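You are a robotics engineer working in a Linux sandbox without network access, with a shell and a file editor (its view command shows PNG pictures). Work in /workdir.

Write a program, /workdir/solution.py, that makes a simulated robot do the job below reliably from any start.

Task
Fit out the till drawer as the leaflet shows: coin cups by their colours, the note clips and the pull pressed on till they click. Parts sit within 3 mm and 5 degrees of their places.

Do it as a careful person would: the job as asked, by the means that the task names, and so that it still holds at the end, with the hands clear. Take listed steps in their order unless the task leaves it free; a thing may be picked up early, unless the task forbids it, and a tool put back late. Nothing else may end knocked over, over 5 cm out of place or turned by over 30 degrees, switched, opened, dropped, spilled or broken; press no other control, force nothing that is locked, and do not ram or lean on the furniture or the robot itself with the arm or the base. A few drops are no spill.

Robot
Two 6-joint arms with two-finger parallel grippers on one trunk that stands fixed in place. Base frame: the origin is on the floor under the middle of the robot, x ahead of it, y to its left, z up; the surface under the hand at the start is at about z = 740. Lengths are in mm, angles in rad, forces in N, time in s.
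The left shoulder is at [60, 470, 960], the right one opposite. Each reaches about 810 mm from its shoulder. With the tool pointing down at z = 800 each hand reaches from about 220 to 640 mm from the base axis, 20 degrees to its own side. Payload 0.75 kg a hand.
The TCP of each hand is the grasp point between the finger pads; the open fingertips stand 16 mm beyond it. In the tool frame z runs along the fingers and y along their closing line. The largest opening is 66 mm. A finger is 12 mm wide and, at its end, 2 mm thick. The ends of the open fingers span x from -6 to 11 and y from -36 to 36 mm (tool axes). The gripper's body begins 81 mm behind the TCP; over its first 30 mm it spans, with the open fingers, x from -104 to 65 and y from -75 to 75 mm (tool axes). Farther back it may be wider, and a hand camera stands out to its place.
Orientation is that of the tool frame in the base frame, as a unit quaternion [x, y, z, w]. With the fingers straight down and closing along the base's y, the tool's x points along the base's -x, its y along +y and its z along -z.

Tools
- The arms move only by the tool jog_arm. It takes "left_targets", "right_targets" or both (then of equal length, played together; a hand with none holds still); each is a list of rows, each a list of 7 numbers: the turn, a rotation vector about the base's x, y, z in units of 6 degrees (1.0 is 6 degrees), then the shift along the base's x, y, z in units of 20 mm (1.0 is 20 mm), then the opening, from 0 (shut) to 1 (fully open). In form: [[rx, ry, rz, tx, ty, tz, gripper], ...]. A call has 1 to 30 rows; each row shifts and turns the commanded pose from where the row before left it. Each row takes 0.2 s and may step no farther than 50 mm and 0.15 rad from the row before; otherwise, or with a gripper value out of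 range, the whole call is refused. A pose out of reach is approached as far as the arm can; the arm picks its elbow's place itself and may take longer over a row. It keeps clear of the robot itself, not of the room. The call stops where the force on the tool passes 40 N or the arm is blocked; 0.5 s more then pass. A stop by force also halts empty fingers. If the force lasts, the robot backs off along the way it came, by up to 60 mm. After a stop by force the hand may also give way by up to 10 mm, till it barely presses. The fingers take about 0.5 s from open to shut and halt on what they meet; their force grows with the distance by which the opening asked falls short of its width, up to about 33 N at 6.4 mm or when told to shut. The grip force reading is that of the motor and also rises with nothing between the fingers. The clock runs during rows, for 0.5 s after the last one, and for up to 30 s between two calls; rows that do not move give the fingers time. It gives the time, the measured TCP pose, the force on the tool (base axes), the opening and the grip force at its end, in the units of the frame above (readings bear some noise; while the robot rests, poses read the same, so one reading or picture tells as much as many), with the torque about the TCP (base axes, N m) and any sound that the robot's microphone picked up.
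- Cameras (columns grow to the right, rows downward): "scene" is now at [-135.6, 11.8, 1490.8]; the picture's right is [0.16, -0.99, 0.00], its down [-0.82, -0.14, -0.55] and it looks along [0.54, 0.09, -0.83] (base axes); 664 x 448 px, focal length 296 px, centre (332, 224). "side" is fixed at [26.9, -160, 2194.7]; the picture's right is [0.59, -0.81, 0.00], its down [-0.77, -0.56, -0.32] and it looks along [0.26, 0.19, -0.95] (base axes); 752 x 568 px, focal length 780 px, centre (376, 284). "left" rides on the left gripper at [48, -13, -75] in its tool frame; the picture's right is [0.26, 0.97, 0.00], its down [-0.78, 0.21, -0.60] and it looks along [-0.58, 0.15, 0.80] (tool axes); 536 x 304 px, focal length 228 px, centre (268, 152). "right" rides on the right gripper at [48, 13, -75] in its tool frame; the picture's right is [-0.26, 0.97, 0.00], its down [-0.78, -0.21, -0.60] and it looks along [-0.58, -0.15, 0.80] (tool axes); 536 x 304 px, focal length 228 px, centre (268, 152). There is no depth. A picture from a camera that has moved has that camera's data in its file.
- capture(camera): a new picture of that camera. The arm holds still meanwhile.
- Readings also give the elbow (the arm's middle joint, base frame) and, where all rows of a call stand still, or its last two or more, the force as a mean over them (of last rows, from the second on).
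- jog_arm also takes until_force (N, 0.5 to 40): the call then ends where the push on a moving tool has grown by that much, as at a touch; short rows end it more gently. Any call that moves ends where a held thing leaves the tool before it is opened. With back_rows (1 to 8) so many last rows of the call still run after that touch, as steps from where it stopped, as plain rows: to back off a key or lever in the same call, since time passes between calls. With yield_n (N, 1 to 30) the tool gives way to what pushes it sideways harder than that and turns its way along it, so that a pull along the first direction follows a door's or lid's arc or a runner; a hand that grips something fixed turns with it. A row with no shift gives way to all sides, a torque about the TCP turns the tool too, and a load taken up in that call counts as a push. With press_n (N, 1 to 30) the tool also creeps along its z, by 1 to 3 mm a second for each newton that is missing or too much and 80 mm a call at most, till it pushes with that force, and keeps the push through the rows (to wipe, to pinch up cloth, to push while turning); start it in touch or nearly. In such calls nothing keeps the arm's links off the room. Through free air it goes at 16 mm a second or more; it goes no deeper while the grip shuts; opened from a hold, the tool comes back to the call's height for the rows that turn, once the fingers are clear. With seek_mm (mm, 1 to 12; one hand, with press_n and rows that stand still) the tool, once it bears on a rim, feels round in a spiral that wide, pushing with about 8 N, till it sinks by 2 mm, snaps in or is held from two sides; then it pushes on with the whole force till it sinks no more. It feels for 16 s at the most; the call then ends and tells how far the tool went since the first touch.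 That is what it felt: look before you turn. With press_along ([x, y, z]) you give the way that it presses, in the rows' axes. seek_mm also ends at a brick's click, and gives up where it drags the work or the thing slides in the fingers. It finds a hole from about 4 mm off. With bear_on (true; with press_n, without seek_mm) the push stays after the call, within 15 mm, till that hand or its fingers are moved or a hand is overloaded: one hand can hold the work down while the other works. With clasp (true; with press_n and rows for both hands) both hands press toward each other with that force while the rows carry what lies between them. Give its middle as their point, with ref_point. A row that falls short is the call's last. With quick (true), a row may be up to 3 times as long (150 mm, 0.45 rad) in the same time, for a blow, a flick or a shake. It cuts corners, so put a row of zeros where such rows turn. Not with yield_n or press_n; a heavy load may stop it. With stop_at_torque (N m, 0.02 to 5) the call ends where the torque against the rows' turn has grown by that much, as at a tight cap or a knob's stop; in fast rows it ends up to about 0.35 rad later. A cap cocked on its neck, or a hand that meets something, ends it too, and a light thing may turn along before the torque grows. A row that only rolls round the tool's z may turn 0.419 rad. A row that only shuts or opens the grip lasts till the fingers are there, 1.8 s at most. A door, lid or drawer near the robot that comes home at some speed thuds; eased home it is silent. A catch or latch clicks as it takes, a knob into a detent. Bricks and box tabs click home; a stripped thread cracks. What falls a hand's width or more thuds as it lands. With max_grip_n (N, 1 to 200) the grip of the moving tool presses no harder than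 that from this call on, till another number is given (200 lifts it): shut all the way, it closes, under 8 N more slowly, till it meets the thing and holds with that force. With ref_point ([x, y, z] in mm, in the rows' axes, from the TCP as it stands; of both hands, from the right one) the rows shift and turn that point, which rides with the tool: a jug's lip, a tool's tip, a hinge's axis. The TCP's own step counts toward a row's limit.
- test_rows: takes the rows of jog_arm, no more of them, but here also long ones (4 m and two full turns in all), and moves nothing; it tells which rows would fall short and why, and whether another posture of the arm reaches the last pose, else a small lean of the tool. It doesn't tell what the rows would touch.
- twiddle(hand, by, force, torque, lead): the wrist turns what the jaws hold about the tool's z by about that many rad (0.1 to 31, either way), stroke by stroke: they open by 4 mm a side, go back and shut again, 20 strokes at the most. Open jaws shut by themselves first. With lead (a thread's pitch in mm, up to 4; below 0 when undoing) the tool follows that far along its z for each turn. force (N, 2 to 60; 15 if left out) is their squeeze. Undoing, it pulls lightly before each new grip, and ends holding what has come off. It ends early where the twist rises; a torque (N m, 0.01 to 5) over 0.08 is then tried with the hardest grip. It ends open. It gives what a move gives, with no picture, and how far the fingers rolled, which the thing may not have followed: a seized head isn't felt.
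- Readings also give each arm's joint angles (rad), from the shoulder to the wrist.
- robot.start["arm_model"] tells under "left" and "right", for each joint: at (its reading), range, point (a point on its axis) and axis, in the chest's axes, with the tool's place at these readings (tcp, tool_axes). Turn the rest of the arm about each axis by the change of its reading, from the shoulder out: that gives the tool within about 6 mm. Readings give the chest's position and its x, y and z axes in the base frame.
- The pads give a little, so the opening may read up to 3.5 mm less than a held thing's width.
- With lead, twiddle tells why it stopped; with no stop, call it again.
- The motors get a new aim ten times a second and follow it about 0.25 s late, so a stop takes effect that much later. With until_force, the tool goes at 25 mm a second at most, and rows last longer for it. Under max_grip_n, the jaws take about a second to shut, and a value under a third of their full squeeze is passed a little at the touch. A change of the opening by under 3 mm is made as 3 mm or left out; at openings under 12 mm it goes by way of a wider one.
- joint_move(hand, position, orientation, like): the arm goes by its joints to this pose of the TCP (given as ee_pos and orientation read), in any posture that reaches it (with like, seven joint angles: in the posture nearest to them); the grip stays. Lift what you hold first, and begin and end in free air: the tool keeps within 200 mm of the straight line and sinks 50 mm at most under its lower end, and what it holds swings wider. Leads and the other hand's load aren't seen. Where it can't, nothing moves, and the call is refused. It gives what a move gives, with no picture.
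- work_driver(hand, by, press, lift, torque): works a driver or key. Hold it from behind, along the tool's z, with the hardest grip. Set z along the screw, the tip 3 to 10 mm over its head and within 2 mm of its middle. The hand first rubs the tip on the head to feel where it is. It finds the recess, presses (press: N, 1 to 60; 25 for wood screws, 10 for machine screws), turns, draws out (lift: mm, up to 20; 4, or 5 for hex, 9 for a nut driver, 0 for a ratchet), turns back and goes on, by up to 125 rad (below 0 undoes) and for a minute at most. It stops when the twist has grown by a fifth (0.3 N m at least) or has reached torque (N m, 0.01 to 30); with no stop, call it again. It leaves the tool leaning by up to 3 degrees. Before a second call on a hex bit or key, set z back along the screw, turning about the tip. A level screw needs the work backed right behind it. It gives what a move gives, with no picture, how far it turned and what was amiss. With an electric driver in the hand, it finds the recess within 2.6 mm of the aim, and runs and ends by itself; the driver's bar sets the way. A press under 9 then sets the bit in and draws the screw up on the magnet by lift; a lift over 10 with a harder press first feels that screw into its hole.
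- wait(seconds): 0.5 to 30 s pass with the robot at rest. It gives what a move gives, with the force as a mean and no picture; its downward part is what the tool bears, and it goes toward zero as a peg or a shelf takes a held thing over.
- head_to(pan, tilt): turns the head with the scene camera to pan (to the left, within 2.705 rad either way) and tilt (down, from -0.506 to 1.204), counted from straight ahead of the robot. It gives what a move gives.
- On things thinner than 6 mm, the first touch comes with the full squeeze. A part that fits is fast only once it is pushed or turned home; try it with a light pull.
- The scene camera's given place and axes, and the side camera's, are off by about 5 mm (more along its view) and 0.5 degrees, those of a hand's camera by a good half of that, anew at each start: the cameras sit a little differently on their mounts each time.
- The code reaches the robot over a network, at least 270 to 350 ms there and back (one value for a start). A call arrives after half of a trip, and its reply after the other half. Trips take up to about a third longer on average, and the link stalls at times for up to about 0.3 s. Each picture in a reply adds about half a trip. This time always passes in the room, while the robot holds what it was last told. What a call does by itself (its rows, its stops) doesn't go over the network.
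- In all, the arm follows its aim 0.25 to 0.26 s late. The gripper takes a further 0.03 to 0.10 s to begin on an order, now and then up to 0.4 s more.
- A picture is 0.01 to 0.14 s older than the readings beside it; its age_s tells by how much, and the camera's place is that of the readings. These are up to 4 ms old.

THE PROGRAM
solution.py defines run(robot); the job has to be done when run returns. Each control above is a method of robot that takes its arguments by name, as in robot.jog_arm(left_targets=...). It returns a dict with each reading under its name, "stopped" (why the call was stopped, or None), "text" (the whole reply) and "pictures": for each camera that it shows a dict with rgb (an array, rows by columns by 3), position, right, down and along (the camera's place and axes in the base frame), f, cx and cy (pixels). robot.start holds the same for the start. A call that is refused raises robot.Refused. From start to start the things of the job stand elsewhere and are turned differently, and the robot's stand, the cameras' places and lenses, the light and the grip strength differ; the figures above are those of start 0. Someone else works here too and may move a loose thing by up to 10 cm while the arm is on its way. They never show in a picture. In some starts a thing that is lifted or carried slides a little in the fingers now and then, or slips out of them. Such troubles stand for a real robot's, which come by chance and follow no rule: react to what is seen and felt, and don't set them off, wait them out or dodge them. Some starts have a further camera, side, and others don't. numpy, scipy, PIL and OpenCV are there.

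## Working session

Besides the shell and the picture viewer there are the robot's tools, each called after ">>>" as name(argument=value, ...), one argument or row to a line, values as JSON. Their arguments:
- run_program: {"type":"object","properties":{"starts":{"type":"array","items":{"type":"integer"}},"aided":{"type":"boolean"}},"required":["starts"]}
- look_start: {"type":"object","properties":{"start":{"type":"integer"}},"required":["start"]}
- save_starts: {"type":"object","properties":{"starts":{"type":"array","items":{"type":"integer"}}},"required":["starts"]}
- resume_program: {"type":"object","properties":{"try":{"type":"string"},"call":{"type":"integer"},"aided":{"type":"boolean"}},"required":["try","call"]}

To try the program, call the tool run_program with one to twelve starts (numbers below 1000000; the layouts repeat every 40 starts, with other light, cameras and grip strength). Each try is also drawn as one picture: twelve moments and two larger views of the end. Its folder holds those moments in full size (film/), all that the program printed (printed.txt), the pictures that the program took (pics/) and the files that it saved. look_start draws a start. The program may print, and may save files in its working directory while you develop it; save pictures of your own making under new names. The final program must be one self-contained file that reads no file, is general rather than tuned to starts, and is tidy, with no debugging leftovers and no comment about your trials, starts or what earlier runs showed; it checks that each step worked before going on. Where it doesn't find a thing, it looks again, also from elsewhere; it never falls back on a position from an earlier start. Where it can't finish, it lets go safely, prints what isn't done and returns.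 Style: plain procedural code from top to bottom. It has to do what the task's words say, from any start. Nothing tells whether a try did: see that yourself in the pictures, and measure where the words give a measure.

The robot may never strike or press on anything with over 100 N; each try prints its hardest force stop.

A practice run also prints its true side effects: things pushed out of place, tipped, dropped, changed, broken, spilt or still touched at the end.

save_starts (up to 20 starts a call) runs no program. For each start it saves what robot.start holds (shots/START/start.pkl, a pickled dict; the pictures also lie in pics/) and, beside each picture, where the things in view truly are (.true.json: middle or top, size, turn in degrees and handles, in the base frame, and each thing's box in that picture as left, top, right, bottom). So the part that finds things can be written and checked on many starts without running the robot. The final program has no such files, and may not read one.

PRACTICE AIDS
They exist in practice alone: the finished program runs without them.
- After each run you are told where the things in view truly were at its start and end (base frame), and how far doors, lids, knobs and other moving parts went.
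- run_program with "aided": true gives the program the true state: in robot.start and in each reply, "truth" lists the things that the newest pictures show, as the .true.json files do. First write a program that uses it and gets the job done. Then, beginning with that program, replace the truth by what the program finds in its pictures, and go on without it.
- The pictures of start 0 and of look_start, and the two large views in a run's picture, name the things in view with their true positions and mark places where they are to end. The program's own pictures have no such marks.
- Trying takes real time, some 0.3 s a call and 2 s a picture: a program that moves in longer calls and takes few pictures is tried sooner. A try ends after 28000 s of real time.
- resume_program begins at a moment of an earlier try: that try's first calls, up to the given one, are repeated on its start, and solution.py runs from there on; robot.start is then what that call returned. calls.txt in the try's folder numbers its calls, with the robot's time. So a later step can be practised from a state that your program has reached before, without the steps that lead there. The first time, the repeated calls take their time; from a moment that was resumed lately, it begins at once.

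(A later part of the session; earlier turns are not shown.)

```bash
cd /workdir; cat src/10_look.py
```

```text
# ---------------------------------------------------------------- looking for things and at things

def snap(camera):
    reply = world.robot.capture(camera=camera.name)
    shot, arm = reply['pictures'][camera.name], camera.parent
    camera.pic = picture(shot)
    dev_snap(camera, reply)  # dev
    if arm:
        arm.q = sharpen(arm.side, arm.q, arm.lens, shot['position'])
        imagine(arm)
    return shot


def quality(fit):
    return 0 if fit is None or fit.count <= 16 or fit.surprise > 40 else (fit.score + fit.weakest) / 2


def seated_spread(place, depth):
    """The spread of a part that is guided in its place but may stand that far out; and the frame that it is counted in."""
    along, radius = np.abs(place.way), place.kind.shape.radius
    tilts = np.minimum(np.where(along, 40, 57 * depth) / radius, 4)
    return spread_of(np.where(along, depth, .5 + 2 * np.abs(place.wall) * (place.mate is None)), tilts), pose(world.box) @ shift(*place.M[:3, 3])


def leeway(thing):
    """How a thing may have shifted unseen: a spread, and the frame that it is counted in."""
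    arm = arm_of(thing)
    if arm:
        return spread_of((7, .2, 7), (.3, 8, .3)), arm.M @ shift(*PAD)
    if thing.parent is world.box:
        return next(seated_spread(place, 6) for place in world.places if place.part is thing)
    return free_play(thing.kind, pose(thing)), None


def is_sunk(thing, fit):
    """Whether the fit would put a seated part through the box's floor."""
    return thing.parent is world.box and apply(thing.M @ frame_of(fit.twist), thing.shape.corners)[..., Z].min() < FLOOR - 4.5


def best_fit(camera, thing):
    """Fits the thing where it is expected. Where that goes badly it looks wider, and then whether the thing has shifted."""
    fit = match(camera, thing)
    if fit is None or fit.count <= thing.kind.least:
        return None
    dev_fit(camera, thing, fit)  # dev

    def bettered(spread):
        again = max((match(camera, thing, spread=spread) for _ in range(2)), key=quality)
        dev_fit(camera, thing, again, 'again')  # dev
        better = quality(again) > max(quality(fit) + .06, thing.kind.fair)
        return again if better and again.count > .6 * fit.count and not is_sunk(thing, again) else None

    if quality(fit) < .58:
        fit = bettered(3 * relation(thing, camera)[1]) or fit
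    if quality(fit) < .56 or fit.surprise > 20:
        kept = world.cov.copy()
        loosen(thing, *leeway(thing))
        shifted = bettered(None)
        if shifted:
            return shifted
        world.cov = kept
    return fit


def own_edges(edges, rival):
    """Which of the edge points lie on no edge of the rival."""
    apart = edges.pixels[:, None] - rival.pixels
    return ~((np.abs((apart * rival.normal).sum(2)) < 2) & (norm(apart, axis=2) < 20) & (np.abs(edges.normal @ rival.normal.T) > .85)).any(1)


def turned_play(shape, turn):
    """The spread of a shape that is turned in its place; next to none where that leaves its outline the same."""
    change = norm((np.abs(turn[:3, :3]) - np.eye(3)) @ shape.high)
    return spread_of(np.clip(change, .05, 4), np.clip(change, .02, 4))


def turn_round(camera, thing, M):
    """Weighs frame M against those that look much the same, by the edges in which they differ. True if one of them wins."""
    leads, own = [], match(camera, thing, M, spread_of(.05, .02))
    for turn in thing.unlike:
        fits = [own, match(camera, thing, M @ turn, turned_play(thing.shape, turn))]
        if None in fits:
            return False
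        leads.append(np.subtract(*[(a.trust - thing.kind.faint)[own_edges(a.edges, b.edges)].sum() for a, b in (fits, fits[::-1])]))
    thing.leads = thing.leads + np.array(leads)
    dev_note('  way round', thing.name, np.round(leads, 1), np.round(thing.leads, 1))  # dev
    if thing.leads.min() > -2.5:
        return False
    turn = thing.unlike[thing.leads.argmin()]
    change = np.eye(len(world.cov))
    change[thing.slot, thing.slot] = adjoint(inv(turn))
    thing.M, thing.leads, world.cov = thing.M @ turn, 0 * thing.leads, change @ world.cov @ change.T
    loosen(thing, turned_play(thing.shape, turn))
    return True


def certainty(thing):
    """By how much the thing's way round leads over the others."""
    return thing.leads.min(initial=np.inf)


def follow(camera, thing):
    """Learns the thing's place from the last picture. True if it is seen, False if it is gone, None if that can't be told."""
    fit = best_fit(camera, thing)
    for _ in range(2):
        if fit and fit.score > .35 and camera.parent and certainty(thing) < 15 and turn_round(camera, thing, pose(thing) @ frame_of(fit.twist)):
            fit = best_fit(camera, thing)
        else:
            break
    thing.quality = quality(fit)
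    if thing.quality > thing.kind.fair:
        learn(thing, camera, fit)
        return True
    return False if fit and fit.count > 2 * thing.kind.least else None


def look(camera, *things):
    """Takes a picture and follows the box and the things in it. Tells whether the last of them is seen."""
    snap(camera)
    seen = None
    for thing in [world.box] * (known(world.box) and all(thing is not world.box for thing in things)) + list(things):
        seen = thing.seen = follow(camera, thing)
    dev_done(camera)  # dev
    return seen


def overlaps(thing, M):
    """Whether the thing at frame M would take up the room of others. It may stand close against those that are seated."""
    points, taken = apply(M, thing.shape.inner), 0
    for body in world.fixtures + world.parts:
        if known(body) and body is not thing and body.name != thing.kind.holder:
            room = room_around(points, [(body.shape, pose(body))], 5, -np.inf)
            taken = np.maximum(taken, .6 * (room < .5) if body.parent is world.box else room < 4)
    return np.mean(taken) > (.2 if thing.kind.grasps else .5)


def detect(camera, things):
    """Looks in the last picture for those of the things whose place isn't known, and gives the ones found.
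    The surest finds are taken first."""
    missing = [thing for thing in dict(zip(map(id, things), things)).values() if thing.M is None]
    samples = [thing for thing in {thing.name: thing for thing in missing}.values() for _ in range(1 if camera.parent else thing.kind.draws)]
    finds = [(*find, thing.kind) for thing in samples for find in judge_all(camera, thing)]
    dev_note('  finds', camera.name, {n.name: sorted([round(float(f[0]), 2) for f in finds if f[2].name == n.name])[:-5:-1] for n in missing})  # dev
    for score, M, kind in sorted(finds, key=lambda find: -find[0]):
        thing = next((thing for thing in missing if thing.kind is kind and thing.M is None), None)
        if thing is None or score < kind.sure - .06 * (camera.parent is None) or overlaps(thing, M):
            continue
        put(thing, None, M, free_play(kind, M) + spread_of((6, 6, 0), (0, 0, 1)))
        thing.unlike = [*kind.unlike, *kind.tumbles * world.begun]
        thing.leads, thing.doubts = np.zeros(len(thing.unlike)), 0
        thing.seen = follow(camera, thing)
        dev_note('  detect', thing.name, round(score, 2), M[:3, 3].round(), thing.seen)  # dev
        if kind.grasps and (not thing.seen or overlaps(thing, pose(thing))):
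            thing.M = None
    dev_done(camera)  # dev
    return list(filter(known, missing))


def corner_doubt(thing, spread, weights=np.eye(3)):
    """How unsure the thing's worst corner is in its worst direction."""
    slopes = [weights @ adjoint(shift(*-corner))[:3] for corner in (thing.shape.low, thing.shape.high)]
    return max(np.linalg.eigvalsh(J @ spread @ J.T)[-1] for J in slopes) ** .5


def view_gain(camera, things):
    """How much a picture would tell about the things."""
    view, gain = inv(pose(camera)), 0
    for thing in things:
        M = view @ pose(thing)
        others = neighbours(camera, thing, M)
        edges = visible_edges(camera.pic, thing.shape, M, others, view[:3, Z])
        info = edges.slope.T @ edges.slope / (4 + len(edges.index) / 30) * (len(edges.index) > 1.5 * thing.kind.least)
        before = relation(thing, camera)[1] + spread_of(.3, .2)
        after = inv(inv(before) + info)
        gain += np.linalg.slogdet(before @ inv(after))[1] / 2 + 6 * np.log(corner_doubt(thing, before) / corner_doubt(thing, after))
        if certainty(thing) < 4:
            rival = visible_edges(camera.pic, thing.shape, M @ thing.unlike[thing.leads.argmin()], others, view[:3, Z])
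            gain += min(own_edges(edges, rival).sum() + own_edges(rival, edges).sum(), 40) / 4
    return gain


def views_of(arm, target, distance, field):
    """Tool frames from which the hand's camera sees a point within a field between the fingers, and their costs."""
    count = 2500
    turns, aims = rng.uniform(-np.pi, np.pi, (2, count)), rng.uniform([-field, -.3, 1], [field, field - .25, 1], (count, 3))
    frames = spin(Z, turns[0]) @ spin(Y, np.pi - rng.uniform(0, 1.1, count)) @ spin(Z, turns[1])
    spots = apply(arm.camera.M, aims * rng.uniform(.8, 1.3, (count, 1)) * distance)
    rays = unit(apply(frames, (spots - arm.camera.M[:3, 3])[:, None])[:, 0])
    frames[:, :3, 3] = target - apply(frames, spots[:, None])[:, 0]
    away = np.abs(backward(arm.side, frames) - arm.q).max(1)
    costs = np.where(rays[:, Z] < -.45, .4 * strain(arm, frames) + .7 * away + rays[:, Z], np.inf)
    best = cheapest(costs + rng.uniform(0, 8, count), 80)
    return frames[best], costs[best]


def go_and_see(target, things=(), arms=None, distance=170, margin=22):
    """Brings the camera of a free hand to where it sees the most of the things. Gives that camera."""
    choices = []
    for arm in arms or [arm for arm in world.arms if not arm.held]:
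        frames, costs = views_of(arm, target, distance, .4 if things else .1)
        if len(frames) == 0:
            continue
        arm.opening, was = 66., arm.opening
        clear = arm_room(arm, backward(arm.side, frames), margin + 1) > margin
        arm.opening = was
        for M, cost in list(zip(frames[clear], costs[clear]))[:20]:
            imagine(arm, M)
            choices.append((cost + arm.parked - view_gain(arm.camera, things), arm, M))
        imagine(arm)
    if not choices:
        if distance > 330:
            raise Trouble('no place to look from')
        return go_and_see(target, things, arms, 1.3 * distance, margin)
    _, arm, M = min(choices, key=lambda choice: choice[0])
    if not other(arm).held:
        park(other(arm))
    arm.opening = 66.
    travel(arm, M)
    return arm.camera


def inspect(thing, *also):
    """Looks at a thing from a good place."""
    camera = go_and_see(apply(pose(thing), thing.shape.middle), [thing, *also], distance=130 + .4 * thing.shape.radius)
    return look(camera, *also, thing)


def confirm(part):
    """Looks from close by at a part that seems to be found. If it is not surely there, that picture is searched for it."""
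    for tries_left in (2, 1, 0):
        try:
            camera = go_and_see(apply(pose(part), part.shape.middle), [part], distance=150 + .5 * part.shape.radius, margin=45)
        except Trouble:
            break
        seen = look(camera, part) and not overlaps(part, pose(part))
        if seen and judge(camera, part, pose(part))[0] > part.kind.sure - .05:
            dev_note('  confirmed', part.name, judge(camera, part, pose(part))[0])  # dev
            part.doubts = -1
            return
        dev_note('  unconfirmed', part.name, part.seen, judge(camera, part, pose(part))[0])  # dev
        M, part.M = part.M, None
        if not tries_left or not detect(camera, [part]) and not seen:
            break
        if part.M is None:
            put(part, None, M, free_play(part.kind, M))
    part.M = None


def in_sight(camera, points):
    """Which of the points the last picture shows from near enough, and clear of its rim and the fingers."""
    local = apply(inv(pose(camera)), points)
    clear = cv2.erode(colour_map(camera, 'open'), np.ones((51, 51)), borderValue=0)
    return (local[:, Z] > 0) & (norm(local, axis=1) < 370) & (sample(clear, project(camera.pic, local)) > .5)


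def explore(*spots):
    """Looks at the first of the spots for all that is missing. Gives the spots that are still to be seen."""
    spots = np.array(spots)
    unseen = norm(spots - spots[0], axis=1) > 60
    try:
        camera = go_and_see(spots[0], distance=235, margin=55)
    except Trouble:
        return spots[unseen]
    review(camera)
    unseen &= ~in_sight(camera, spots)
    detect(camera, [world.box, *world.fixtures])
    for part in detect(camera, world.parts):
        if world.begun or not part.kind.plain or part.quality < .55:
            confirm(part)
    return spots[unseen]


def loose_parts():
    return [part for part in world.parts if part.M is not None and part.parent is None]


def strays():
    return [part for part in loose_parts() if in_box(apply(pose(part), part.shape.skin)).any()]


def review(camera):
    """Takes a picture and checks all the loose parts that it shows. What is missed more often than seen is gone.
    A middling fit does not settle a part that is in doubt."""
    things = loose_parts()
    look(camera, *filter(known, world.fixtures[1:]), *things)
    for thing in things:
        if thing.doubts < 0 or not .32 < thing.quality < .47:
            thing.doubts = max(thing.doubts + {True: -1, False: 1, None: 0}[thing.seen], -1)
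        if thing.doubts > 0:
            dev_note('  gone', thing.name)  # dev
            lose(thing)


def find_lost():
    """Looks for what has gone missing since the last search."""
    unsought = world.unsought
    if not known(world.box):
        search([world.box])
    if not known(world.box):
        raise Trouble('the box was not found')
    if unsought:
        search(world.parts)


def search(things):
    """Finds the things whose place isn't known: with the head's camera, then with the hands' all over the table."""
    for arm in world.arms:
        park(arm)
    look(world.scene)
    check_box()
    detect(world.scene, [thing for thing in things if thing.kind.plain and not may_be_perched(thing.kind)])
    missing = {thing.name: thing.kind for thing in things if thing.M is None}
    hints = [suggest(world.scene, kind) for kind in missing.values()]
    spots = [thing.last[:3, 3] * [1, 1, 0] + [0, 0, TABLE] for thing in things if thing.M is None and thing.last is not None]
    spots += [frames[k][:3, 3] for k in range(6) for frames in hints if k < len(frames)]
    spots += [(x, y, TABLE) for y in range(540, -541, -180) for x in (280, 460, 640)]
    spots = np.vstack([spots, rng.uniform([200, -650, TABLE], [750, 650, TABLE], (400, 3))])
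    spots = spots[over_table(spots) > -world.overhang / 2]
    while len(spots) and not all(map(known, things)):
        spots = explore(*spots)
    world.unsought = False


def take_stock():
    """Makes sure of all the loose parts. What no hand's camera has seen, or the head's camera misses now, is looked at."""
    for arm in world.arms:
        park(arm)
    look(world.scene, *loose_parts())
    for part in loose_parts():
        part.doubts = max(part.doubts, 0 if part.seen is False else -1)
    for searches_left in (2, 1, 0):
        for part in loose_parts():
            if known(part) and part.doubts >= 0:
                explore(pose(part)[:3, 3])
            if known(part) and part.doubts >= 0:
                confirm(part)
        if all(map(known, world.fixtures + world.parts)) or not searches_left:
            break
        search(world.fixtures + world.parts)
```

```bash
cd /workdir; cat src/11_kinds.py src/12_plan.py; cat dev/hooks.py
```

```text
# ---------------------------------------------------------------- the kinds of things, and how a hand can hold them

PAD, TIP = np.array([2.3, 0, 11]), np.array([2.6, 0, 16])
PASSING, SETTING_DOWN, HOPELESS, RUN_UP = 6., 6., 40., 27.


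def grasps_on(shape, sites):
    """All ways to pinch a shape. A site is (point between the pads, closing direction, width, cost)."""
    rows = []
    for point, across, width, cost in sites:
        base = shift(*point)
        base[:3, :3] = Rotation.align_vectors([across], [[0, 1, 0]])[0].as_matrix()
        rows += [(base @ spin(Y, lean) @ spin(Z, turn) @ shift(*-PAD), width, cost)
                 for lean in np.arange(0, 360, 15) * DEG for turn in (0, np.pi)]
    frames, widths, costs = map(np.array, zip(*rows))
    clear = np.all([hand_room(arm, frames, widths + 2, [(shape, np.eye(4))], 2, -np.inf) > .5 for arm in world.arms], 0)
    return Record(frames=frames[clear], widths=widths[clear], costs=costs[clear])


def make_kind(name, shape, sites=(), turns=(np.eye(4),), landings=(), alike=(), unlike=(), **more):
    """turns: the ways it can be set on the table, the usual ones first. landings: more ways in which it may end a fall.
    homes: the frames it can have in its holder. crossing: how high it meets a second edge, and the twists to weave by there.
    Turned by a frame in alike it is the same; by one in unlike it only looks much the same. tumbles: more of those, after a fall."""
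    traits = dict(usual=1, plain=True, force=200, holder=None, least=16, sure=.42, fair=.38, faint=.35, push=12, crossing=None,
                  snaps=False, tumbles=(), probing=0, draws=2, yaws=(-np.pi, np.pi),
                  leeway=spread_of((6, 6, .5), (.4, .4, min(8, 300 / shape.radius))))
    return Record(name=name, shape=shape, grasps=grasps_on(shape, sites) if sites else None, unlike=unlike,
                  rests=[resting(shape, turn) for turn in turns], landings=[resting(shape, turn) for turn in landings],
                  alike=np.array([np.eye(4), *alike]), **{**traits, **more})


def make_kinds():
    ex, ey, ez = np.eye(3)
    upright, half = [np.eye(4)], [spin(axis, np.pi) for axis in (X, Y, Z)]
    flat, aside = ([spin(axis, s * np.pi / 2) for s in (-1, 1)] for axis in (X, Y))

    swing = [(0, .5, 0, 0, 0, 0), (.65, 0, 0, 0, 0, 1 / 160), (.2, 0, 0, 0, 0, 0)]
    sway = [(.45, 0, 0, 0, 0, 0), (0, .5, 0, 0, 0, 0), (0, 0, 0, 0, 0, .003)]

    def board(name, shape, spots, turns, **more):
        _, thick, tall = shape.high - shape.low
        sites = [((x, 0, s * (tall / 2 - 9)), ey, round(thick), (x / 70) ** 2) for x in spots for s in (-1, 1)]
        sites += [((x, s * (5 - thick / 4), 0), ez, tall, 2 + (x / 70) ** 2) for x in spots for s in (-1, 1)]
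        homes = np.array([shift(0, y, 4 + tall / 2) @ turn for y in np.arange(-170, 171, 2) for turn in upright + half[2:]])
        pokes = [((x, 0, tall / 2), np.pi / 2) for x in spots]
        return make_kind(name, shape, sites, turns, holder='rack', homes=homes, pokes=pokes,
                         leeway=spread_of((5, 5, 2), (1, 1, 2)), **more)

    walls = [((x, 111, 34), ey, 10, 0) for x in (-130, -88, -56, -16, 16, 56, 88, 130)] + [((0, 111, 40), ey, 10, 1)]
    walls += [((x, y, 44), ex, 11, 0) for x in (-146.5, 146.5) for y in (-91, -53, -5, 40, 85)]
    kinds = [make_kind('box', box_shape(), walls, least=60, fair=.47, leeway=spread_of((7, 7, .1), (.03, .03, 2))),
             make_kind('leaflet', leaflet_shape(), yaws=(-2.1, -1), sure=.35, probing=65, draws=7, leeway=spread_of((10, 10, .5), (.4, .6, 3))),
             make_kind('rack', rack_shape(), sure=.22), make_kind('rail', rail_shape(), sure=.35),
             board('long divider', divider_shape(290, SHORT_SLOTS, 1, 'walnut'), (-96, -48, -18, 18, 48, 96), flat,
                   landings=upright + half[:1], alike=half[2:], unlike=half[:1], usual=0, entry=46, guided=40, push=0),
             board('short divider', divider_shape(208, (-87, -31), -1, 'birch'), (-59, -10, 20, 50, 78), flat,
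                   landings=upright + half[:1], unlike=half, usual=0, entry=34, guided=30, crossing=(13, swing)),
             board('front', front_shape(), (-90, -45, 0, 45, 90), upright + flat, unlike=half[2:], entry=46, guided=40)]
    sites = [(np.multiply(point, s), *more) for s in (-1, 1) for point, *more in
             [((0, 0, 14.5), ey, 49, 0), ((0, 0, 13.5), ex, 32, .5), ((12, 0, 0), ey, 49, 2), ((0, 19, 0), ex, 32, 2),
              ((16, 0, 0), ey, 49, 4)]]
    pokes = [((0, 23 * s, 20), np.pi / 2) for s in (-1, 1)] + [((14.5 * s, 0, 20), 0) for s in (-1, 1)]
    tumbles = flat + aside + [turn @ spin(Z, np.pi / 2) for turn in upright + half[:1] + flat + aside]
    kinds += [make_kind(colour + ' cup', cup_shape(colour), sites, upright + [flat[0], aside[0], half[0]], alike=half[2:],
                        unlike=half[:1], tumbles=tumbles, faint=.25, entry=40, guided=37, crossing=(26, sway), pokes=pokes,
                        force=15, push=0, plain=colour != 'grey')
              for colour in ('red', 'yellow', 'grey')]
    sites = [((0, 0, 14.3), ex, 20, 1.5), ((0, 0, 13.3), ey, 16.4, 0), ((0, 0, 16), ey, 16.4, 2),
             ((0, 0, -10.5), ey, 16.4, 4), ((0, 0, 6), ex, 20, 2), ((0, 5, 3), ez, 27, 4)]
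    sites += [((0, y, z), across, width, 2) for y, z in [(-36, -8.3), (-60, -18.3)] for across, width in [(ex, 16.2), ((0, -.385, .923), 2.7)]]
    kinds.append(make_kind('note clip', clip_shape(), sites, aside + [spin(X, -12.5 * DEG), spin(X, 155 * DEG)], holder='rail',
                           homes=np.array([shift(x, 0, 27.3) @ turn for x in np.arange(-100, 101, 2) for turn in upright + half[2:]]),
                           landings=flat[:1], usual=2, plain=False, entry=10.5, guided=7.5, crossing=(7, sway),
                           pokes=[((0, 0, 16.5), yaw) for yaw in (0, np.pi / 2)], push=28, snaps=True))
    sites = [((x, -10, z), ey, 10, abs(x) / 10) for x in (-7, 0, 7) for z in (-6, 6)]
    sites += [((x, -7, 0), ez, 15.6, 2 + abs(x) / 20) for x in (-30, 0, 30)] + [((x, 4.5, 0), ex, 12, 3) for x in (-24, 24)]
    kinds.append(make_kind('pull', pull_shape(), sites, upright + flat[1:], alike=half[1:2], entry=8, guided=5, push=0, snaps=True))
    return {kind.name: kind for kind in kinds}


def list_places():
    """The leaflet's steps: which kind of part goes where in the box, and along which way.
    Cups come in on a slant, down to a bend. That sets the first of two against its wall, and the second beside this mate.
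    The pull leans out a little, which keeps the inner finger off the front."""
    ex, ey, ez = np.eye(3)
    places = []

    def add(name, M, way=-ez, wall=0 * ex, beyond=0 * ex, bend=0, mate=None):
        kind = world.kinds[name]
        setting = SETTING_DOWN + 3 * (1 - np.eye(2))[:, None] + 6 * (np.arange(len(kind.rests)) >= kind.usual)[:, None]
        places.append(Record(number=len(places), kind=kind, M=M, way=way, wall=wall, beyond=beyond, aim=beyond, bend=bend, mate=mate,
                             part=None, clicks=0, done=False, tries=0, box_tries=0, refits=0, passing=np.full(2, PASSING), setting=setting))

    for y in LONG_SLOTS[::-1]:
        add('long divider', shift(0, y, FLOOR + 13))
    for x in SHORT_SLOTS:
        add('short divider', shift(x, 6, FLOOR + 13) @ spin(Z, np.pi / 2))
    add('front', shift(0, FRONT_SLOT, FLOOR + 23))
    for k, colour in enumerate(3 * ['red'] + 3 * ['yellow'] + 2 * ['grey']):
        side = -1 if k < 6 else 1
        add(colour + ' cup', shift(NOTCHES[k // 2] + side * (16.5, -16.5)[k % 2], np.mean(LONG_SLOTS), FLOOR + 20),
            wall=side * ex, beyond=(2.3, .4)[k % 2] * side * ex, bend=(9, 28)[k % 2], mate=(None, places[-1])[k % 2])
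    for x in NOTCHES:
        add('note clip', shift(x, 111, 36))
    add('pull', shift(0, FRONT_SLOT, FLOOR + 23) @ spin(X, 3 * DEG) @ shift(y=-13), ey)
    return places


def add_thing(kind):
    return add_node(kind.name, None, None, spread_of(0, 0), kind.shape, kind=kind, seen=None, last=None,
                    misses=0, inspected=False, leads=np.zeros(0))
# ---------------------------------------------------------------- planning a part's way into the box

# Balls that fill the hand, as (x, y, z, radius, share of the opening).
BALLS = np.array([(x, s * y, z, r, s / 2) for s in (-1, 1) for x, y, z, r in [(2.6, 2, 10, 7), (2, 6, -4, 12), (0, 11, -24, 19), (0, 15, -52, 28)]]
                 + [(0, y, -96, 36, 0) for y in (-50, 0, 50)] + [(45, 0, -84, 28, 0), (-75, 0, -112, 42, 0), (0, 0, -160, 55, 0)])


def study(kind):
    """Works out which two grasps leave room for each other, and which ones the table allows in each way of resting."""
    grasps = kind.grasps
    centres = apply(grasps.frames, BALLS[:, :3] + (grasps.widths + 14)[:, None, None] * BALLS[:, 4:] * [0, 1, 0]).astype('f4')
    kind.apart = np.ones((len(centres), len(centres)), bool)
    for a, b in np.ndindex(len(BALLS), len(BALLS)):
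        kind.apart &= cdist(centres[:, a], centres[:, b], 'sqeuclidean') > (BALLS[a, 3] + BALLS[b, 3] + 4) ** 2
    frames = [shift(z=TABLE) @ rest @ grasps.frames for rest in kind.rests]
    kind.rest_costs = np.array([np.where((hand_room(world.arms[0], M, grasps.widths + 12, []) > 1.5) & (M[:, Z, Z] < -.45),
                                         4 * (1 + M[:, Z, Z]), np.inf) for M in frames])


def goal_of(place, short=0):
    """The frame in which the part is home, or that far short of it."""
    return pose(world.box) @ shift(*-short * place.way) @ place.M


def back_wall_grasps():
    """The grasps by which the box can be held against the pull, and their costs."""
    frames = world.box.kind.grasps.frames
    aside = np.abs(apply(frames, PAD[None])[:, 0, X])
    return frames[aside < 100], aside[aside < 100] / 25


def holding_costs(arm, *bodies):
    frames, costs = back_wall_grasps()
    return costs + stance_cost(arm, pose(world.box) @ frames, 24, bodies_on_table() + list(bodies))


def placing_costs(arm, place, frames, widths, short):
    """The cost of bringing the part that near to its place: for each way round that it may go in, and each grasp."""
    filled = [earlier for earlier in world.places if earlier.done]
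    bodies = bodies_on_table(*strays(), *(earlier.part for earlier in filled)) + [(earlier.kind.shape, goal_of(earlier)) for earlier in filled]
    holding = holding_costs(other(arm)).min() if place.way[Y] else 0
    return holding + np.array([np.maximum(stance_cost(arm, goal_of(place, short) @ turn @ frames, widths + 4, bodies),
                                          strain(arm, goal_of(place, RUN_UP) @ turn @ frames)) for turn in place.kind.alike])


def direct_costs(arm, place):
    """The placing costs of the held part, as it lies in the fingers."""
    part = arm.held
    costs = placing_costs(arm, place, inv(part.M)[None] @ shift(z=-1), part.width + 1, 1.5 * part.kind.snaps)[:, 0]
    return costs + (np.inf if part.kind.grasps.costs[grasp_of(part)] >= 2 else 0)


def onward_costs(place):
    """For each arm and grasp: the cost of getting the part home from there, with changes of grip where they help."""
    kind, grasps = place.kind, place.kind.grasps
    firm = grasps.costs < 2
    costs = np.full((2, len(firm)), np.inf)
    costs[:, firm] = [placing_costs(arm, place, grasps.frames[firm], grasps.widths[firm], 1.5 * place.way[Y]).min(0) for arm in world.arms]
    for _ in range(3):
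        taking = costs + grasps.costs
        passed = np.where(kind.apart, taking[::-1, None], np.inf).min(2) + place.passing[:, None]
        lifted = (kind.rest_costs[:, None] + taking).min(2) + place.setting
        costs = np.minimum(costs, np.minimum(passed, (kind.rest_costs + lifted.min(2, keepdims=True)).min(1)))
    return costs


def best_pick(parts, onward, whim=0):
    """The part, arm, grasp and opening to begin with."""
    choices = []
    for part in parts:
        grasps, bodies = part.kind.grasps, bodies_on_table(part)
        for arm, ahead in zip(world.arms, onward):
            able = np.flatnonzero(ahead < np.inf)
            for extra, fee in [(13, 0), (5, 2)] if len(able) else []:
                costs = stance_cost(arm, pose(part) @ grasps.frames[able], np.minimum(grasps.widths[able] + extra, 66), bodies)
                rise = apply(pose(part) @ grasps.frames[able], PAD[None])[:, 0, Z] - pose(part)[Z, 3]
                costs += (grasps.costs + ahead)[able] + fee + (whim + 3 * part.misses) * rng.random(len(able))
                costs -= rise / 3 * (part.shape.radius > 100)
                choices.append((costs.min(), part, arm, able[costs.argmin()], extra))
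    cost, *choice = min(choices, key=lambda choice: choice[0], default=[np.inf])
    dev_note('pick cost', cost, [c.name for c in choice[:2]], choice[2:])  # dev
    if cost == np.inf:
        parts[0].misses += 3 * bool(choices)
        raise Trouble('no way to take a %s and get it to its place' % parts[0].name)
    return choice


def meeting(giver, grasp, width):
    """A tool frame for the giver at which the other hand can come and take the part by the grasp; or None."""
    taker, count = other(giver), 6000
    frames = np.tile(np.eye(4), (count, 1, 1))
    frames[:, :3, :3] = Rotation.from_quat(rng.normal(size=(count, 4))).as_matrix()
    frames[:, :3, 3] = rng.uniform([260, -130, 860], [480, 130, 1030], (count, 3))
    takes, back = frames @ giver.held.M @ grasp, shift(z=-55)
    costs = sum(strain(arm, M) + strain(arm, M @ back) for arm, M in [(giver, frames), (taker, takes)]) + frames[:, Z, 3] / 100
    costs += np.maximum(150 - over_table((frames @ giver.held.M)[:, :3, 3]), 0) / 40
    found, taker.opening, was = None, min(width + 20, 66), taker.opening
    for k in cheapest(costs, 12):
        imagine(taker, parking(taker))
        if arm_room(giver, backward(giver.side, frames[k:k + 1]), 30)[0] > 25:
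            imagine(giver, frames[k])
            rooms = arm_room(taker, backward(taker.side, np.array([takes[k] @ back, takes[k]])), 30)
            if rooms[0] > 8 and rooms[1] > 1.5:
                found = frames[k]
                break
    taker.opening = was
    for arm in world.arms:
        imagine(arm)
    return found


def free_spot(part, rest, holds, keep_off=()):
    """A frame at which the part can rest in the given way, with room for each hold (arm, grasp, width); or None."""
    frames = standing_at(rng.uniform([190, -650, -np.pi], [720, 650, np.pi], (5000, 3))) @ rest
    costs = sum(strain(arm, frames @ grasp) for arm, grasp, _ in holds) + norm(frames[:, :3, 3] - pose(part)[:3, 3], axis=1) / 150
    inside = over_table(apply(frames, part.shape.corners.reshape(-1, 3))).min(1)
    costs += np.where(inside > 15, np.maximum(70 - inside, 0) / 20, np.inf)
    best, bodies = cheapest(costs, 1200), bodies_on_table(part) + list(keep_off)
    room = room_around(apply(shift(z=13) @ frames[best], part.shape.skin[::3]), bodies, 25, -np.inf).min(1, initial=25)
    room[room_around(apply(shift(z=4) @ frames[best], part.shape.skin[::3]), bodies, 4, -np.inf).min(1, initial=4) < 3.5] = 0
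    costs[best] += np.where(room > 8, (25 - room) / 3, np.inf)
    best = best[cheapest(costs[best], 50)]
    costs = costs[best] + sum(stance_cost(arm, frames[best] @ grasp, width + 13, bodies) for arm, grasp, width in holds)
    return frames[best[costs.argmin()]] if costs.min(initial=np.inf) < np.inf else None
# ---- dev hooks (not in the final program)
import os, pickle, time, sys, glob, json, traceback
np.set_printoptions(precision=2, suppress=True, linewidth=170)
class DevStop(BaseException): pass
DEV = Record(begun=0., calls=0, t=0., out=None, pics=[], jogs=[], last=None, truth=None, n=0, t0=time.time())
def dev_note(*a):
    if DEV.out is None: DEV.out = open('trace.txt', 'w')
    print('%d %.0f' % (DEV.calls, DEV.t), *[round(float(x), 2) if isinstance(x, (float, np.floating)) else x for x in a], file=DEV.out, flush=True)
def dev_robot(robot):
    def wrap(name):
        def call(**kw):
            r = getattr(robot, name)(**kw); DEV.calls += 1; DEV.t = r.get('time_s', DEV.t); DEV.last = r
            odd = {k: v for k, v in r.items() if v is not None and k not in robot.start and k not in ("truth", "taken", "pictures") and v != "" and 'joints allow' not in k and 'mean' not in k and 'so far' not in k}
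            if 'click' in r['text'] or 'sound' in r['text']: dev_note('SOUND', [l for l in r['text'].split('\n') if 'click' in l or 'sound' in l])
            if odd or r.get('stopped'): dev_note('  reply', name, r.get('stopped'), odd)
            if DEV.t - DEV.begun > CFG.get('limit', 500): dev_note('LIMIT'); raise DevStop()
            return r
        return call
    return Record(start=robot.start, Refused=robot.Refused, **{n: wrap(n) for n in ('jog_arm', 'capture', 'joint_move', 'head_to', 'wait')})
def dev_reply(arm, rows, reply): pass
def dev_jog(arm, touching):
    r = DEV.last
    with open('jogs.pkl', 'ab') as f: pickle.dump(dict(call=DEV.calls, side=arm.side, aim=arm.aim, want=arm.want, q=arm.q, way=arm.way, sag=arm.sag, touching=touching, synced=arm.synced, held=arm.held and arm.held.name, F=np.r_[r[arm.name + '_wrist_force'], r[arm.name + '_wrist_torque']]), f)
def dev_snap(camera, reply):
    DEV.n += 1; DEV.shot = reply['pictures'][camera.name]; DEV.truth = reply.get('truth'); os.makedirs('v', exist_ok=True)
    cv2.imwrite('v/%d.png' % DEV.calls, np.asarray(DEV.shot['rgb'])[..., 2::-1]); DEV.piccall = DEV.calls
def dev_done(camera):
    with open('views.pkl', 'ab') as f:
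        pickle.dump(dict(call=DEV.piccall, cam=camera.name, C=pose(camera), f=DEV.shot['f'], cx=DEV.shot['cx'], cy=DEV.shot['cy'], truth=DEV.truth,
                         bodies=[(n.name + ('%d' % (n.M[1, 3] > 0 or n is n.parent.fingers[1]) if 'finger' in n.name else ''), pose(n)) for n in world.nodes if n.shape is not None and known(n)]), f)
def dev_fit(camera, thing, f, tag=''):
    if f is not None: dev_note('    fit', camera.name[0], thing.name, tag, 'n%d s%.2f w%.2f u%.0f' % (f.count, f.score, f.weakest, f.surprise), 'd%.1f' % norm(f.twist[:3]), '' if quality(f) > thing.kind.fair else 'BAD')
def dev_truth(tag):
    if not DEV.truth: return
    for t in DEV.truth:
        c = [n for n in [world.box] + world.parts if known(n) and n.name.split()[-1] == t['name'].split()[-1]]
        if not c: continue
        d = [apply(pose(n), np.array([0, 0, 27.]) if n is world.box else np.zeros(3)) - t['centre'] for n in c]; k = np.argmin(norm(d, axis=1))
        if c[k] is world.box or c[k].parent is not None or in_box(pose(c[k])[:3, 3]): dev_note('    truth', tag, t['name'], d[k].round(1), t['yaw'], t['tilt'])
CFG = json.load(open('/workdir/dev/cfg.json'))
def dev_step(k):
    steps = CFG.get('steps')
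    if steps is not None and k not in steps and k >= 0: return False
    dev_note('STEP', k, world.places[k].kind.name, 'cpu %.0f' % time.process_time(), 'real %.0f' % (time.time() - DEV.t0))
    robot, world.robot = world.robot, None; DEV.begun = DEV.t
    for n in world.nodes:
        if hasattr(n, 'pic'): n.pic = Record(f=n.pic.f, size=n.pic.size, centre=n.pic.centre)
    with open('ck_%d.pkl' % DEV.calls, 'wb') as f: pickle.dump((DEV.calls, DEV.t, world), f)
    open('ck_%d_%.1f.t' % (DEV.calls, DEV.t), 'w'); world.robot = robot
    return True
def dev_resume(robot):
    if robot.start['time_s'] < 1: return False
    src = CFG['resume']
    DEV.calls, DEV.t, w = pickle.load(open('/workdir/runs/%s/ck_%d.pkl' % tuple(src), 'rb'))
    vars(world).update(vars(w)); world.robot = robot; DEV.begun = DEV.t
    exec(CFG.get('exec', ''))
    if CFG.get("rekind"):
        for old, new in zip(world.places, list_places()): vars(old).update({**vars(new), "part": old.part, "done": old.done, "mate": new.mate and world.places[old.number - 1]})
        for name, kind in make_kinds().items(): vars(world.kinds[name]).update(vars(kind))
        for n in [world.box] + world.parts: n.shape = n.kind.shape; n.inspected = False
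        for name in {part.name for part in world.parts}: study(world.kinds[name])
    return True
def dev_survey():
    for arm in world.arms: park(arm)
    snap(world.scene); dev_done(world.scene); out = []
    for t in DEV.truth or []:
        c = [n for n in [world.box] + world.parts if known(n) and n.name.split()[-1] == t['name'].split()[-1] and ('divider' not in n.name or n.name == t['name'])]
        if not c: out.append(t['name'] + ' MISSING'); continue
        d = [apply(pose(n), n.shape.middle) - t['centre'] for n in c]; k = np.argmin(norm(d, axis=1))
        out.append('%s%s %.0f' % (t['name'].split()[-1][0], '' if certainty(c[k]) > 3 else '?', norm(d[k])))
    print('SURVEY t=%.0f' % DEV.t, ' '.join(out), 'unknown:', [n.name for n in world.fixtures + world.parts if not known(n)])
real_travel = travel; DEV.dropped = set()
def travel(arm, M):
    if arm.held and id(arm.held) not in DEV.dropped and np.random.random() < CFG.get('drop', 0) * (1 + 5 * (arm.held.name == 'pull')) and arm.synced:
        DEV.dropped.add(id(arm.held))
        path = paced(arm.side, route(arm, backward(arm.side, M)), 32)
        jog(arm, path[:np.random.randint(1, min(len(path), CFG.get('far', 99)) + 1)]); part = arm.held
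        dev_note('MARK', 'DROP', pose(part)[:3, 3].round())
        lose(part); set_fingers(arm, 66); send(standing(arm, 3))
        raise Trouble('a part slipped out of the fingers')
    real_travel(arm, M)
real_press = press
def press(arm, way, force, reach):
    place = next_place()
    if CFG.get('soft') and place and (place.number == 14 and arm.held and place.refits == 0 or place.number == 16 and place.refits == 0):
        force = min(force, 2)
    real_press(arm, way, force, reach)
def dev_state():
    return ' '.join('%d%s' % (p.number, '' if p.done else '!') for p in world.places if p.number in CFG.get('steps', range(19)))
def run(robot):
    global print
    robot = dev_robot(robot); say = print; times = []
    print = lambda *a, **k: say(*a, **k) if 'file' in k or 'SURVEY' in str(a[0]) else None
    try:
        if not dev_resume(robot):
            set_up(robot)
            if not any(try_to(survey) for _ in range(5)): return
            dev_step(-2)
            any(try_to(bring_box, world.places) is not None for _ in range(3))
        for k, place in enumerate(world.places):
            if not place.done and dev_step(k):
                try:
                    while not place.done and place.tries < 35:
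                        now = place.mate if place.mate and not place.mate.done else place
                        if now.tries >= 35: break
                        work_on(now)
                except DevStop:
                    DEV.begun = DEV.t; try_to(recover)
                except Exception:
                    dev_note('CRASH', traceback.format_exc()); say('CRASH', traceback.format_exc()[-300:]); try_to(recover)
                times.append('%d%s:%.0f' % (k, '' if place.done else '!!', DEV.t))
                if not place.done and (CFG.get('halt') or sum('!' in t for t in times) >= CFG.get('fails', 3)): break
        dev_step(-1)
        if known(world.box) and over_table(apply(pose(world.box), RIM)).min() < -15:
            any(try_to(bring_box, []) is not None for _ in range(3))
        any(try_to(rest_arms) for _ in range(3))
        snap(world.scene); dev_done(world.scene)
    except DevStop: pass
    finally: say(' '.join(times))
```

```bash
cd /workdir/dev; python3 st.py 056_start209 16 17 | cut -c1-260 | head -80
```

```text
209 16 @832 L2.7 R20 a4 4/6 -4/27 -1/6 1/2 1/2 R(-2/3) R(-1/1) R(-1/0) R(-2/-0) R20 19/21 DROP [592. -27. 853.] [964]!a part slipped out of the! u u c L16.4 R20 a7 4/5 1/3 -1/2 *snap R(-2/-0)
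209 17 @1041 [1041]!no way to take a note! [1045]!the note clip can be neither! u u c [1080]!the fingers met something on the! [1084]!no way to take a note! [1086]!the note clip can be neither! u u u u u u u u u u u u u u u u u u u u u u [1221]!no note clip is
```

```bash
cd /workdir; cat src/14_box.py; sed -n 1,200p src/05_state.py
```

```text
# ---------------------------------------------------------------- sliding the box within reach

def check_box():
    """Where the last picture has missed the box, the head's camera decides whether it is gone."""
    box, first = world.box, world.box.quality
    if known(box) and box.seen is False and not look(world.scene, box) and max(first, box.quality) < .35:
        lose(box)
        raise Trouble('the box is not where it was')


def see_box(camera, *things):
    """Like look, for a picture that must show the box."""
    loosen(world.box, spread_of((.3, .3, 0), (0, 0, .06)))
    seen = look(camera, *things)
    check_box()
    return seen


def roomy(arm, frames, openings, place):
    """Some of the tool frames, counted from the box, that have room when the parts before the place are in."""
    bodies = [(world.box.shape, np.eye(4))] + [(earlier.kind.shape, earlier.M) for earlier in world.places[:place.number]]
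    down = frames[:, Z, Z] < -.45
    frames = frames[down][hand_room(arm, frames[down], np.resize(openings, len(frames))[down], bodies, 3, 0) > .5]
    return frames[rng.permutation(len(frames))[:60]]


def clear_of_leaflet(frames):
    """At which tool frames the hand stays in front of the leaflet's plane."""
    leaflet = world.fixtures[0]
    plane = np.array([0, -.838, .545, 0]) @ inv(pose(leaflet)) @ frames if known(leaflet) else np.array([0, 0, 0, np.inf])
    return (plane[..., :3] @ HAND_CORNERS.T).min(-1) + plane[..., 3] > 10


def reach_costs(spots, place, passing=PASSING):
    """How awkward a place is for the arms, with the box at each of the frames. The table must be under the place."""
    def least(arm, frames, openings, run_up=0):
        frames = roomy(arm, frames, openings, place)
        strains = np.max([descent_strain(arm, spots[:, None] @ shift(y=-back) @ frames) for back in {0, run_up}], 0)
        return strains.min(1, initial=HOPELESS, where=clear_of_leaflet(spots[:, None] @ frames))

    kind, firm = place.kind, place.kind.grasps.costs < 2
    grasps = np.vstack([shift(y=-1.5 * place.way[Y]) @ place.M @ turn @ kind.grasps.frames[firm] for turn in kind.alike])
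    sides = [np.sign(pose(part)[Y, 3]) for part in loose_parts() if part.kind is kind and abs(pose(part)[Y, 3]) > 170]
    costs = np.array([least(arm, grasps, kind.grasps.widths[firm] + 4, RUN_UP * place.way[Y])
                      + passing * np.mean(np.array(sides or [0]) == -arm.side) for arm in world.arms])
    if place.way[Y]:
        costs += [least(other(arm), back_wall_grasps()[0], 26) for arm in world.arms]
    support = over_table(apply(spots @ place.M, kind.shape.corners.reshape(-1, 3))).min(1)
    return costs.min(0) + np.clip(5 - support, 0, 20)


def box_paths(goals):
    return np.array([between(pose(world.box), goal, 6) for goal in goals])


def best_spot(places, wedged=None):
    """The frame to which the box is best slid for the places, and off a wedged part, with the parts that are in the way; or None."""
    start, count, first = pose(world.box), 9000, places[:1]
    goals = start @ spin(Z, rng.uniform(-.4, .4, count))
    goals[:, :2, 3] += rng.normal(size=(count, 2)) * rng.uniform(20, 170, (count, 1))
    corners, rim = apply(goals, RIM), np.vstack([np.linspace(a, b, 14) for a, b in zip(RIM, np.roll(RIM, 1, 0))])
    on_table = (over_table(corners) > (-45 if any(place.kind.snaps for place in first) else 10)) & (corners[..., X] > PLATFORM + 55)
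    goals = goals[on_table.all(1) & (norm(goals[:, :2, 3] - [400, 0], axis=1) < 260)][:2500]
    for place in first:
        goals = goals[np.argsort(reach_costs(goals, place) >= HOPELESS, kind='stable')]
    goals = np.concatenate([[start], goals[:500]])
    swept = apply(box_paths(goals), rim)
    costs = norm(goals[:, :3, 3] - start[:3, 3], axis=1) / 100 + 6 * (np.arange(len(goals)) > 0)
    costs += np.maximum(15 - over_table(apply(goals, RIM)).min(1), 0) / 5
    blocked = []
    for thing in [fixture for fixture in world.fixtures if known(fixture)] + loose_parts():
        M = pose(thing)
        outline = ConvexHull(apply(M, thing.shape.corners.reshape(-1, 3))[:, :2]).equations
        room = (swept[..., :2] @ outline[:, :2].T + outline[:, 2]).max(3).min(2)
        blocks = (room.min(1) < min(room[0, 0] - 2, 14)) & ~in_box(M[:3, 3])
        costs += np.where(blocks, np.inf if thing.kind.grasps is None or thing.shape.radius > 100 or thing is wedged else 7, 0)
        costs += 3 * np.maximum(55 - room[:, -1], 0) * (thing is wedged)
        blocked.append((thing, blocks))
    able = np.flatnonzero(costs < np.inf)
    costs[able] += sum(reach_costs(goals[able], place) * (1 if n else 3) for n, place in enumerate(places))
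    for place in first:
        costs[0] += 100 * (onward_costs(place).min() == np.inf)
        costs[1:] += 15 * max(place.box_tries - 1, 0) * rng.random(len(goals) - 1)
    best = costs.argmin()
    dev_note('box cost', costs[0], costs[best], goals[best][:2, 3], gap(start, goals[best])[5] / DEG, [t.name for t, b in blocked if b[best]])  # dev
    return (goals[best], [thing for thing, blocks in blocked if blocks[best]]) if best else None


def grip_box(arm, grasp, width):
    arm.opening = 66.
    travel(arm, shift(z=HOVER) @ pose(world.box) @ grasp)
    see_box(arm.camera)
    arm.opening = width + 14
    slide(arm, shift(z=25) @ pose(world.box) @ grasp, 15)
    slide(arm, pose(world.box) @ grasp, 7)
    set_fingers(arm, 0, max_grip_n=200)
    loosen(world.box, spread_of((2, 2, 0), (0, 0, .7)))
    dev_note('box grip', arm.name, width, arm.width)  # dev
    if not width - 5.5 < arm.width < width + 7:
        raise Trouble('the fingers did not close on the box as they should')


def release_box(arms):
    for arm in arms:
        arm.opening = arm.width + 16
    if arms:
        send(*map(standing, arms))
    for arm in arms:
        lift(arm)


def box_grips(goal):
    """Which hands take the box by which grasps, to slide it to a frame: both, if they can."""
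    grasps, (left, right) = world.box.kind.grasps, world.arms
    frames = pose(world.box) @ grasps.frames
    around = bodies_on_table(world.box, *(place.part for place in world.places))
    costs = [stance_cost(arm, frames, grasps.widths + 14, bodies_on_table()) + grasps.costs
             + stance_cost(arm, goal @ grasps.frames, grasps.widths + 16, around) for arm in world.arms]
    span = cdist(frames[:, :3, 3], frames[:, :3, 3])
    pairs = np.where(span > 170, costs[0][:, None] + costs[1] - span / 60, np.inf)
    for i, j in zip(*np.unravel_index(cheapest(pairs.ravel(), 40), pairs.shape)):
        imagine(left, frames[i])
        left.sweep = [(0, 0, HOVER)]
        room = arm_room(right, backward(right.side, np.array([frames[j], shift(z=HOVER) @ frames[j]])), 20, bodies_of(left))
        imagine(left)
        left.sweep = ()
        if room.min() > 15:
            return [(left, i), (right, j)]
    side, index = np.unravel_index(np.argmin(costs), np.shape(costs))
    if costs[side][index] == np.inf:
        raise Trouble('the box cannot be gripped')
    return [(world.arms[side], index)]


def slide_box(goal):
    grips = box_grips(goal)
    arms = [arm for arm, _ in grips]
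    for arm in world.arms:
        park(arm)
    for arm, index in grips:
        grip_box(arm, world.box.kind.grasps.frames[index], world.box.kind.grasps.widths[index])
    start = pose(world.box)
    path = between(start, goal, 4 + int(np.abs(apply(goal, RIM) - apply(start, RIM)).max() / 12))[1:]
    holds = [inv(start) @ wanted(arm) for arm in arms]
    try:
        send(*[(arm, rows_along(arm, backward(arm.side, path @ hold))) for arm, hold in zip(arms, holds)])
    finally:
        moved = np.mean([gap(start, arm.M @ inv(hold)) for arm, hold in zip(arms, holds)], 0)
        put(world.box, None, shift(*moved[:2]) @ start @ spin(Z, moved[5]), world.box.kind.leeway)
        release_box(arms)
    see_box(arms[-1].camera)
    dev_note('slid', gap(pose(world.box), goal) * [1, 1, 1, 57, 57, 57])  # dev


def move_aside(part, keep_off):
    """Sets a part down elsewhere."""
    unusual = np.arange(len(part.kind.rests))[:, None] >= part.kind.usual
    onward = np.tile((part.kind.rest_costs + 10 * unusual).min(0), (2, 1))
    for _ in range(5):
        _, arm, index, extra = best_pick([part], onward)
        hold = arm, part.kind.grasps.frames[index], part.kind.grasps.widths[index]
        spots = (free_spot(part, rest, [hold], keep_off) for rest, cost in zip(part.kind.rests, part.kind.rest_costs[:, index]) if cost < np.inf)
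        M = next((M for M in spots if M is not None), None)
        if M is None:
            onward[int(arm is world.arms[1])] = np.inf
        elif take(part, arm, index, extra):
            take_up(arm)
            return set_down(arm, M)
    raise Trouble('the %s cannot be moved aside' % part.name)


def bring_box(places, wedged=None):
    """Slides the box to where it stands safely and the arms reach the places well, or off a wedged part. False if that is not worth it."""
    empty_hands()
    take_stock()
    for n in range(1 if wedged else 3):
        find_lost()
        spot = best_spot(places, wedged)
        if spot is None:
            return n > 0
        goal, parts = spot
        for part in parts:
            if part.misses > 2:
                make_room(part, places)
                raise Trouble('the %s is in the way of the box' % part.name)
            move_aside(part, [(world.box_room, M) for M in box_paths([goal])[0]])
        slide_box(goal)
    return True


def make_room(part, places):
    """For a part that cannot be taken: slides the box off it, or else pushes the part."""
    part.misses = 0
    if not inspect(part):
        return lose(part)
    skin = apply(pose(part), part.shape.skin)
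    beside_box = not in_box(skin.mean(0)) and room_around(skin, [(world.box.shape, pose(world.box))], 30, -np.inf).min() < 25
    if not (beside_box and bring_box(places, part)):
        nudge(part)
# ---------------------------------------------------------------- what is known, and how well

world = Record(nodes=[], cov=np.zeros((0, 0)))


def spread_of(mm, degrees):
    return np.diag(np.r_[np.broadcast_to(mm, 3), np.broadcast_to(degrees, 3) * DEG] ** 2)


def add_node(name, parent, M, spread, shape=None, **more):
    """Something with six unknowns in the filter. Its frame M is counted from its parent's and is None till found."""
    n = len(world.cov)
    node = Record(name=name, parent=parent, M=M, shape=shape, slot=slice(n, n + 6), side=0, **more)
    world.nodes.append(node)
    world.cov = np.pad(world.cov, (0, 6))
    doubt(node, spread)
    return node


def doubt(node, spread):
    world.cov[node.slot] = world.cov[:, node.slot] = 0
    world.cov[node.slot, node.slot] = spread


def pose(node):
    return np.eye(4) if node is None else pose(node.parent) @ node.M


def known(node):
    return node is None or node.M is not None and known(node.parent)


def loosen(thing, spread, about=None):
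    """Adds doubt about the thing's place, counted in the given frame, else in the base's axes at the thing."""
    M = pose(thing)
    turn = adjoint(inv(M) @ (shift(*M[:3, 3]) if about is None else about))
    world.cov[thing.slot, thing.slot] += turn @ spread @ turn.T


def put(thing, parent, M, spread, about=None):
    """Takes the thing to be at frame M and to go with the parent from now on."""
    thing.parent, thing.M = parent, inv(pose(parent)) @ M
    doubt(thing, 0)
    loosen(thing, spread, about)


def sway(node):
    """How the node's frame moves, as a twist in the base frame, with each of the filter's unknowns."""
    J = np.zeros((6, len(world.cov)))
    while node is not None:
        if node.side:
            J[:, node.slot] = J[:, node.play.slot] = joint_twists(node.side, backward(node.side, node.M))
        else:
            J[:, node.slot] = adjoint(pose(node))
        node = node.parent
    return J


def relation(thing, viewer):
    """How the thing's frame, seen from the viewer, moves with the unknowns; and the spread that this gives."""
    J = adjoint(inv(pose(thing))) @ (sway(thing) - sway(viewer))
    return J, J @ world.cov @ J.T + spread_of(.02, .01)


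def learn(thing, viewer, fit):
    """Takes a fit of the thing in the viewer's picture into the filter."""
    J, spread = relation(thing, viewer)
    gain = world.cov @ J.T @ inv(np.eye(6) + fit.info @ (spread + spread_of(.08, .04)))
    change = gain @ fit.pull
    world.cov = world.cov - gain @ fit.info @ J @ world.cov
    world.cov = (world.cov + world.cov.T) / 2
    for node in world.nodes:
        if node.side:
            node.offset = node.offset + change[node.slot]
            node.slack = node.slack + change[node.play.slot]
            node.M = forward(node.side, node.q + node.offset + node.slack)
        elif node.M is not None:
            node.M = node.M @ frame_of(change[node.slot])


def camera_frame(shot):
    M = shift(*shot['position'])
    M[:3, :3] = Rotation.from_matrix(np.array([shot['right'], shot['down'], shot['along']]).T).as_matrix()
    return M


def sharpen(side, q, point, place):
    """The joint angles next to q that bring a point of the tool to the place read for it."""
    near = apply(forward(side, q), point)
    return q + np.linalg.pinv(joint_twists(side, q, near)[:3]) @ (place - near)


def read_joints(reply, name, side):
    return sharpen(side, np.delete(np.array(reply[name + '_joint angles'], float), 2), np.zeros(3), reply[name + '_ee_pos'])


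def add_arm(name, side, start):
    q = read_joints(start, name, side)
    arm = add_node(name, None, forward(side, q), spread_of(np.array([1, .7, .7]) * DEG, (2.2, 2.2, 2.8)), hand_shape(side),
                   q=q, offset=np.zeros(6), slack=np.zeros(6), width=66., opening=66., held=None, parked=False, sweep=())
    arm.side, arm.play = side, add_node(name + ' play', None, None, spread_of(0, 0))
    arm.camera = add_node(name, arm, inv(arm.M) @ camera_frame(start['pictures'][name]), spread_of((2.5, 2.5, 5), .4))
    arm.camera.pic, arm.lens = picture(start['pictures'][name]), arm.camera.M[:3, 3].copy()
    arm.fingers = [add_node(name + ' finger', arm, shift(y=33 * s), spread_of(.15, .15), finger_shape(s)) for s in (-1, 1)]
    skins = [finger.shape.skin for finger in arm.fingers] + [arm.shape.skin]
    arm.skin = np.vstack(skins)
    arm.spreads = np.repeat([[0, -1, 0], [0, 1, 0], [0, 0, 0]], [len(points) for points in skins], 0)
    arm.margins = np.clip(-arm.skin[:, Z] - 15, 0, 60) / 10
    return arm


def take_readings(reply):
    """Counts clicks and brings the arms' frames up to date. A joint that has moved has a new share of its play."""
    world.clicks += any(sound in str(reply.get('heard')) for sound in ('click', 'snap'))
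    for arm in world.arms:
        q, arm.width = read_joints(reply, arm.name, arm.side), reply[arm.name + '_width']
        travel = np.abs(q - arm.q)
        if travel.max() > .004:
            arm.slack = np.zeros(6)
            doubt(arm.play, spread_of(.03 * DEG, .09))
            world.cov[arm.slot, arm.slot] += min(travel.max(), 1) * spread_of(.01 * DEG, .03)
        arm.q, arm.M = q, forward(arm.side, q + arm.offset + arm.slack)
        for finger, s in zip(arm.fingers, (-1, 1)):
            finger.M[Y, 3] = s * arm.width / 2
```

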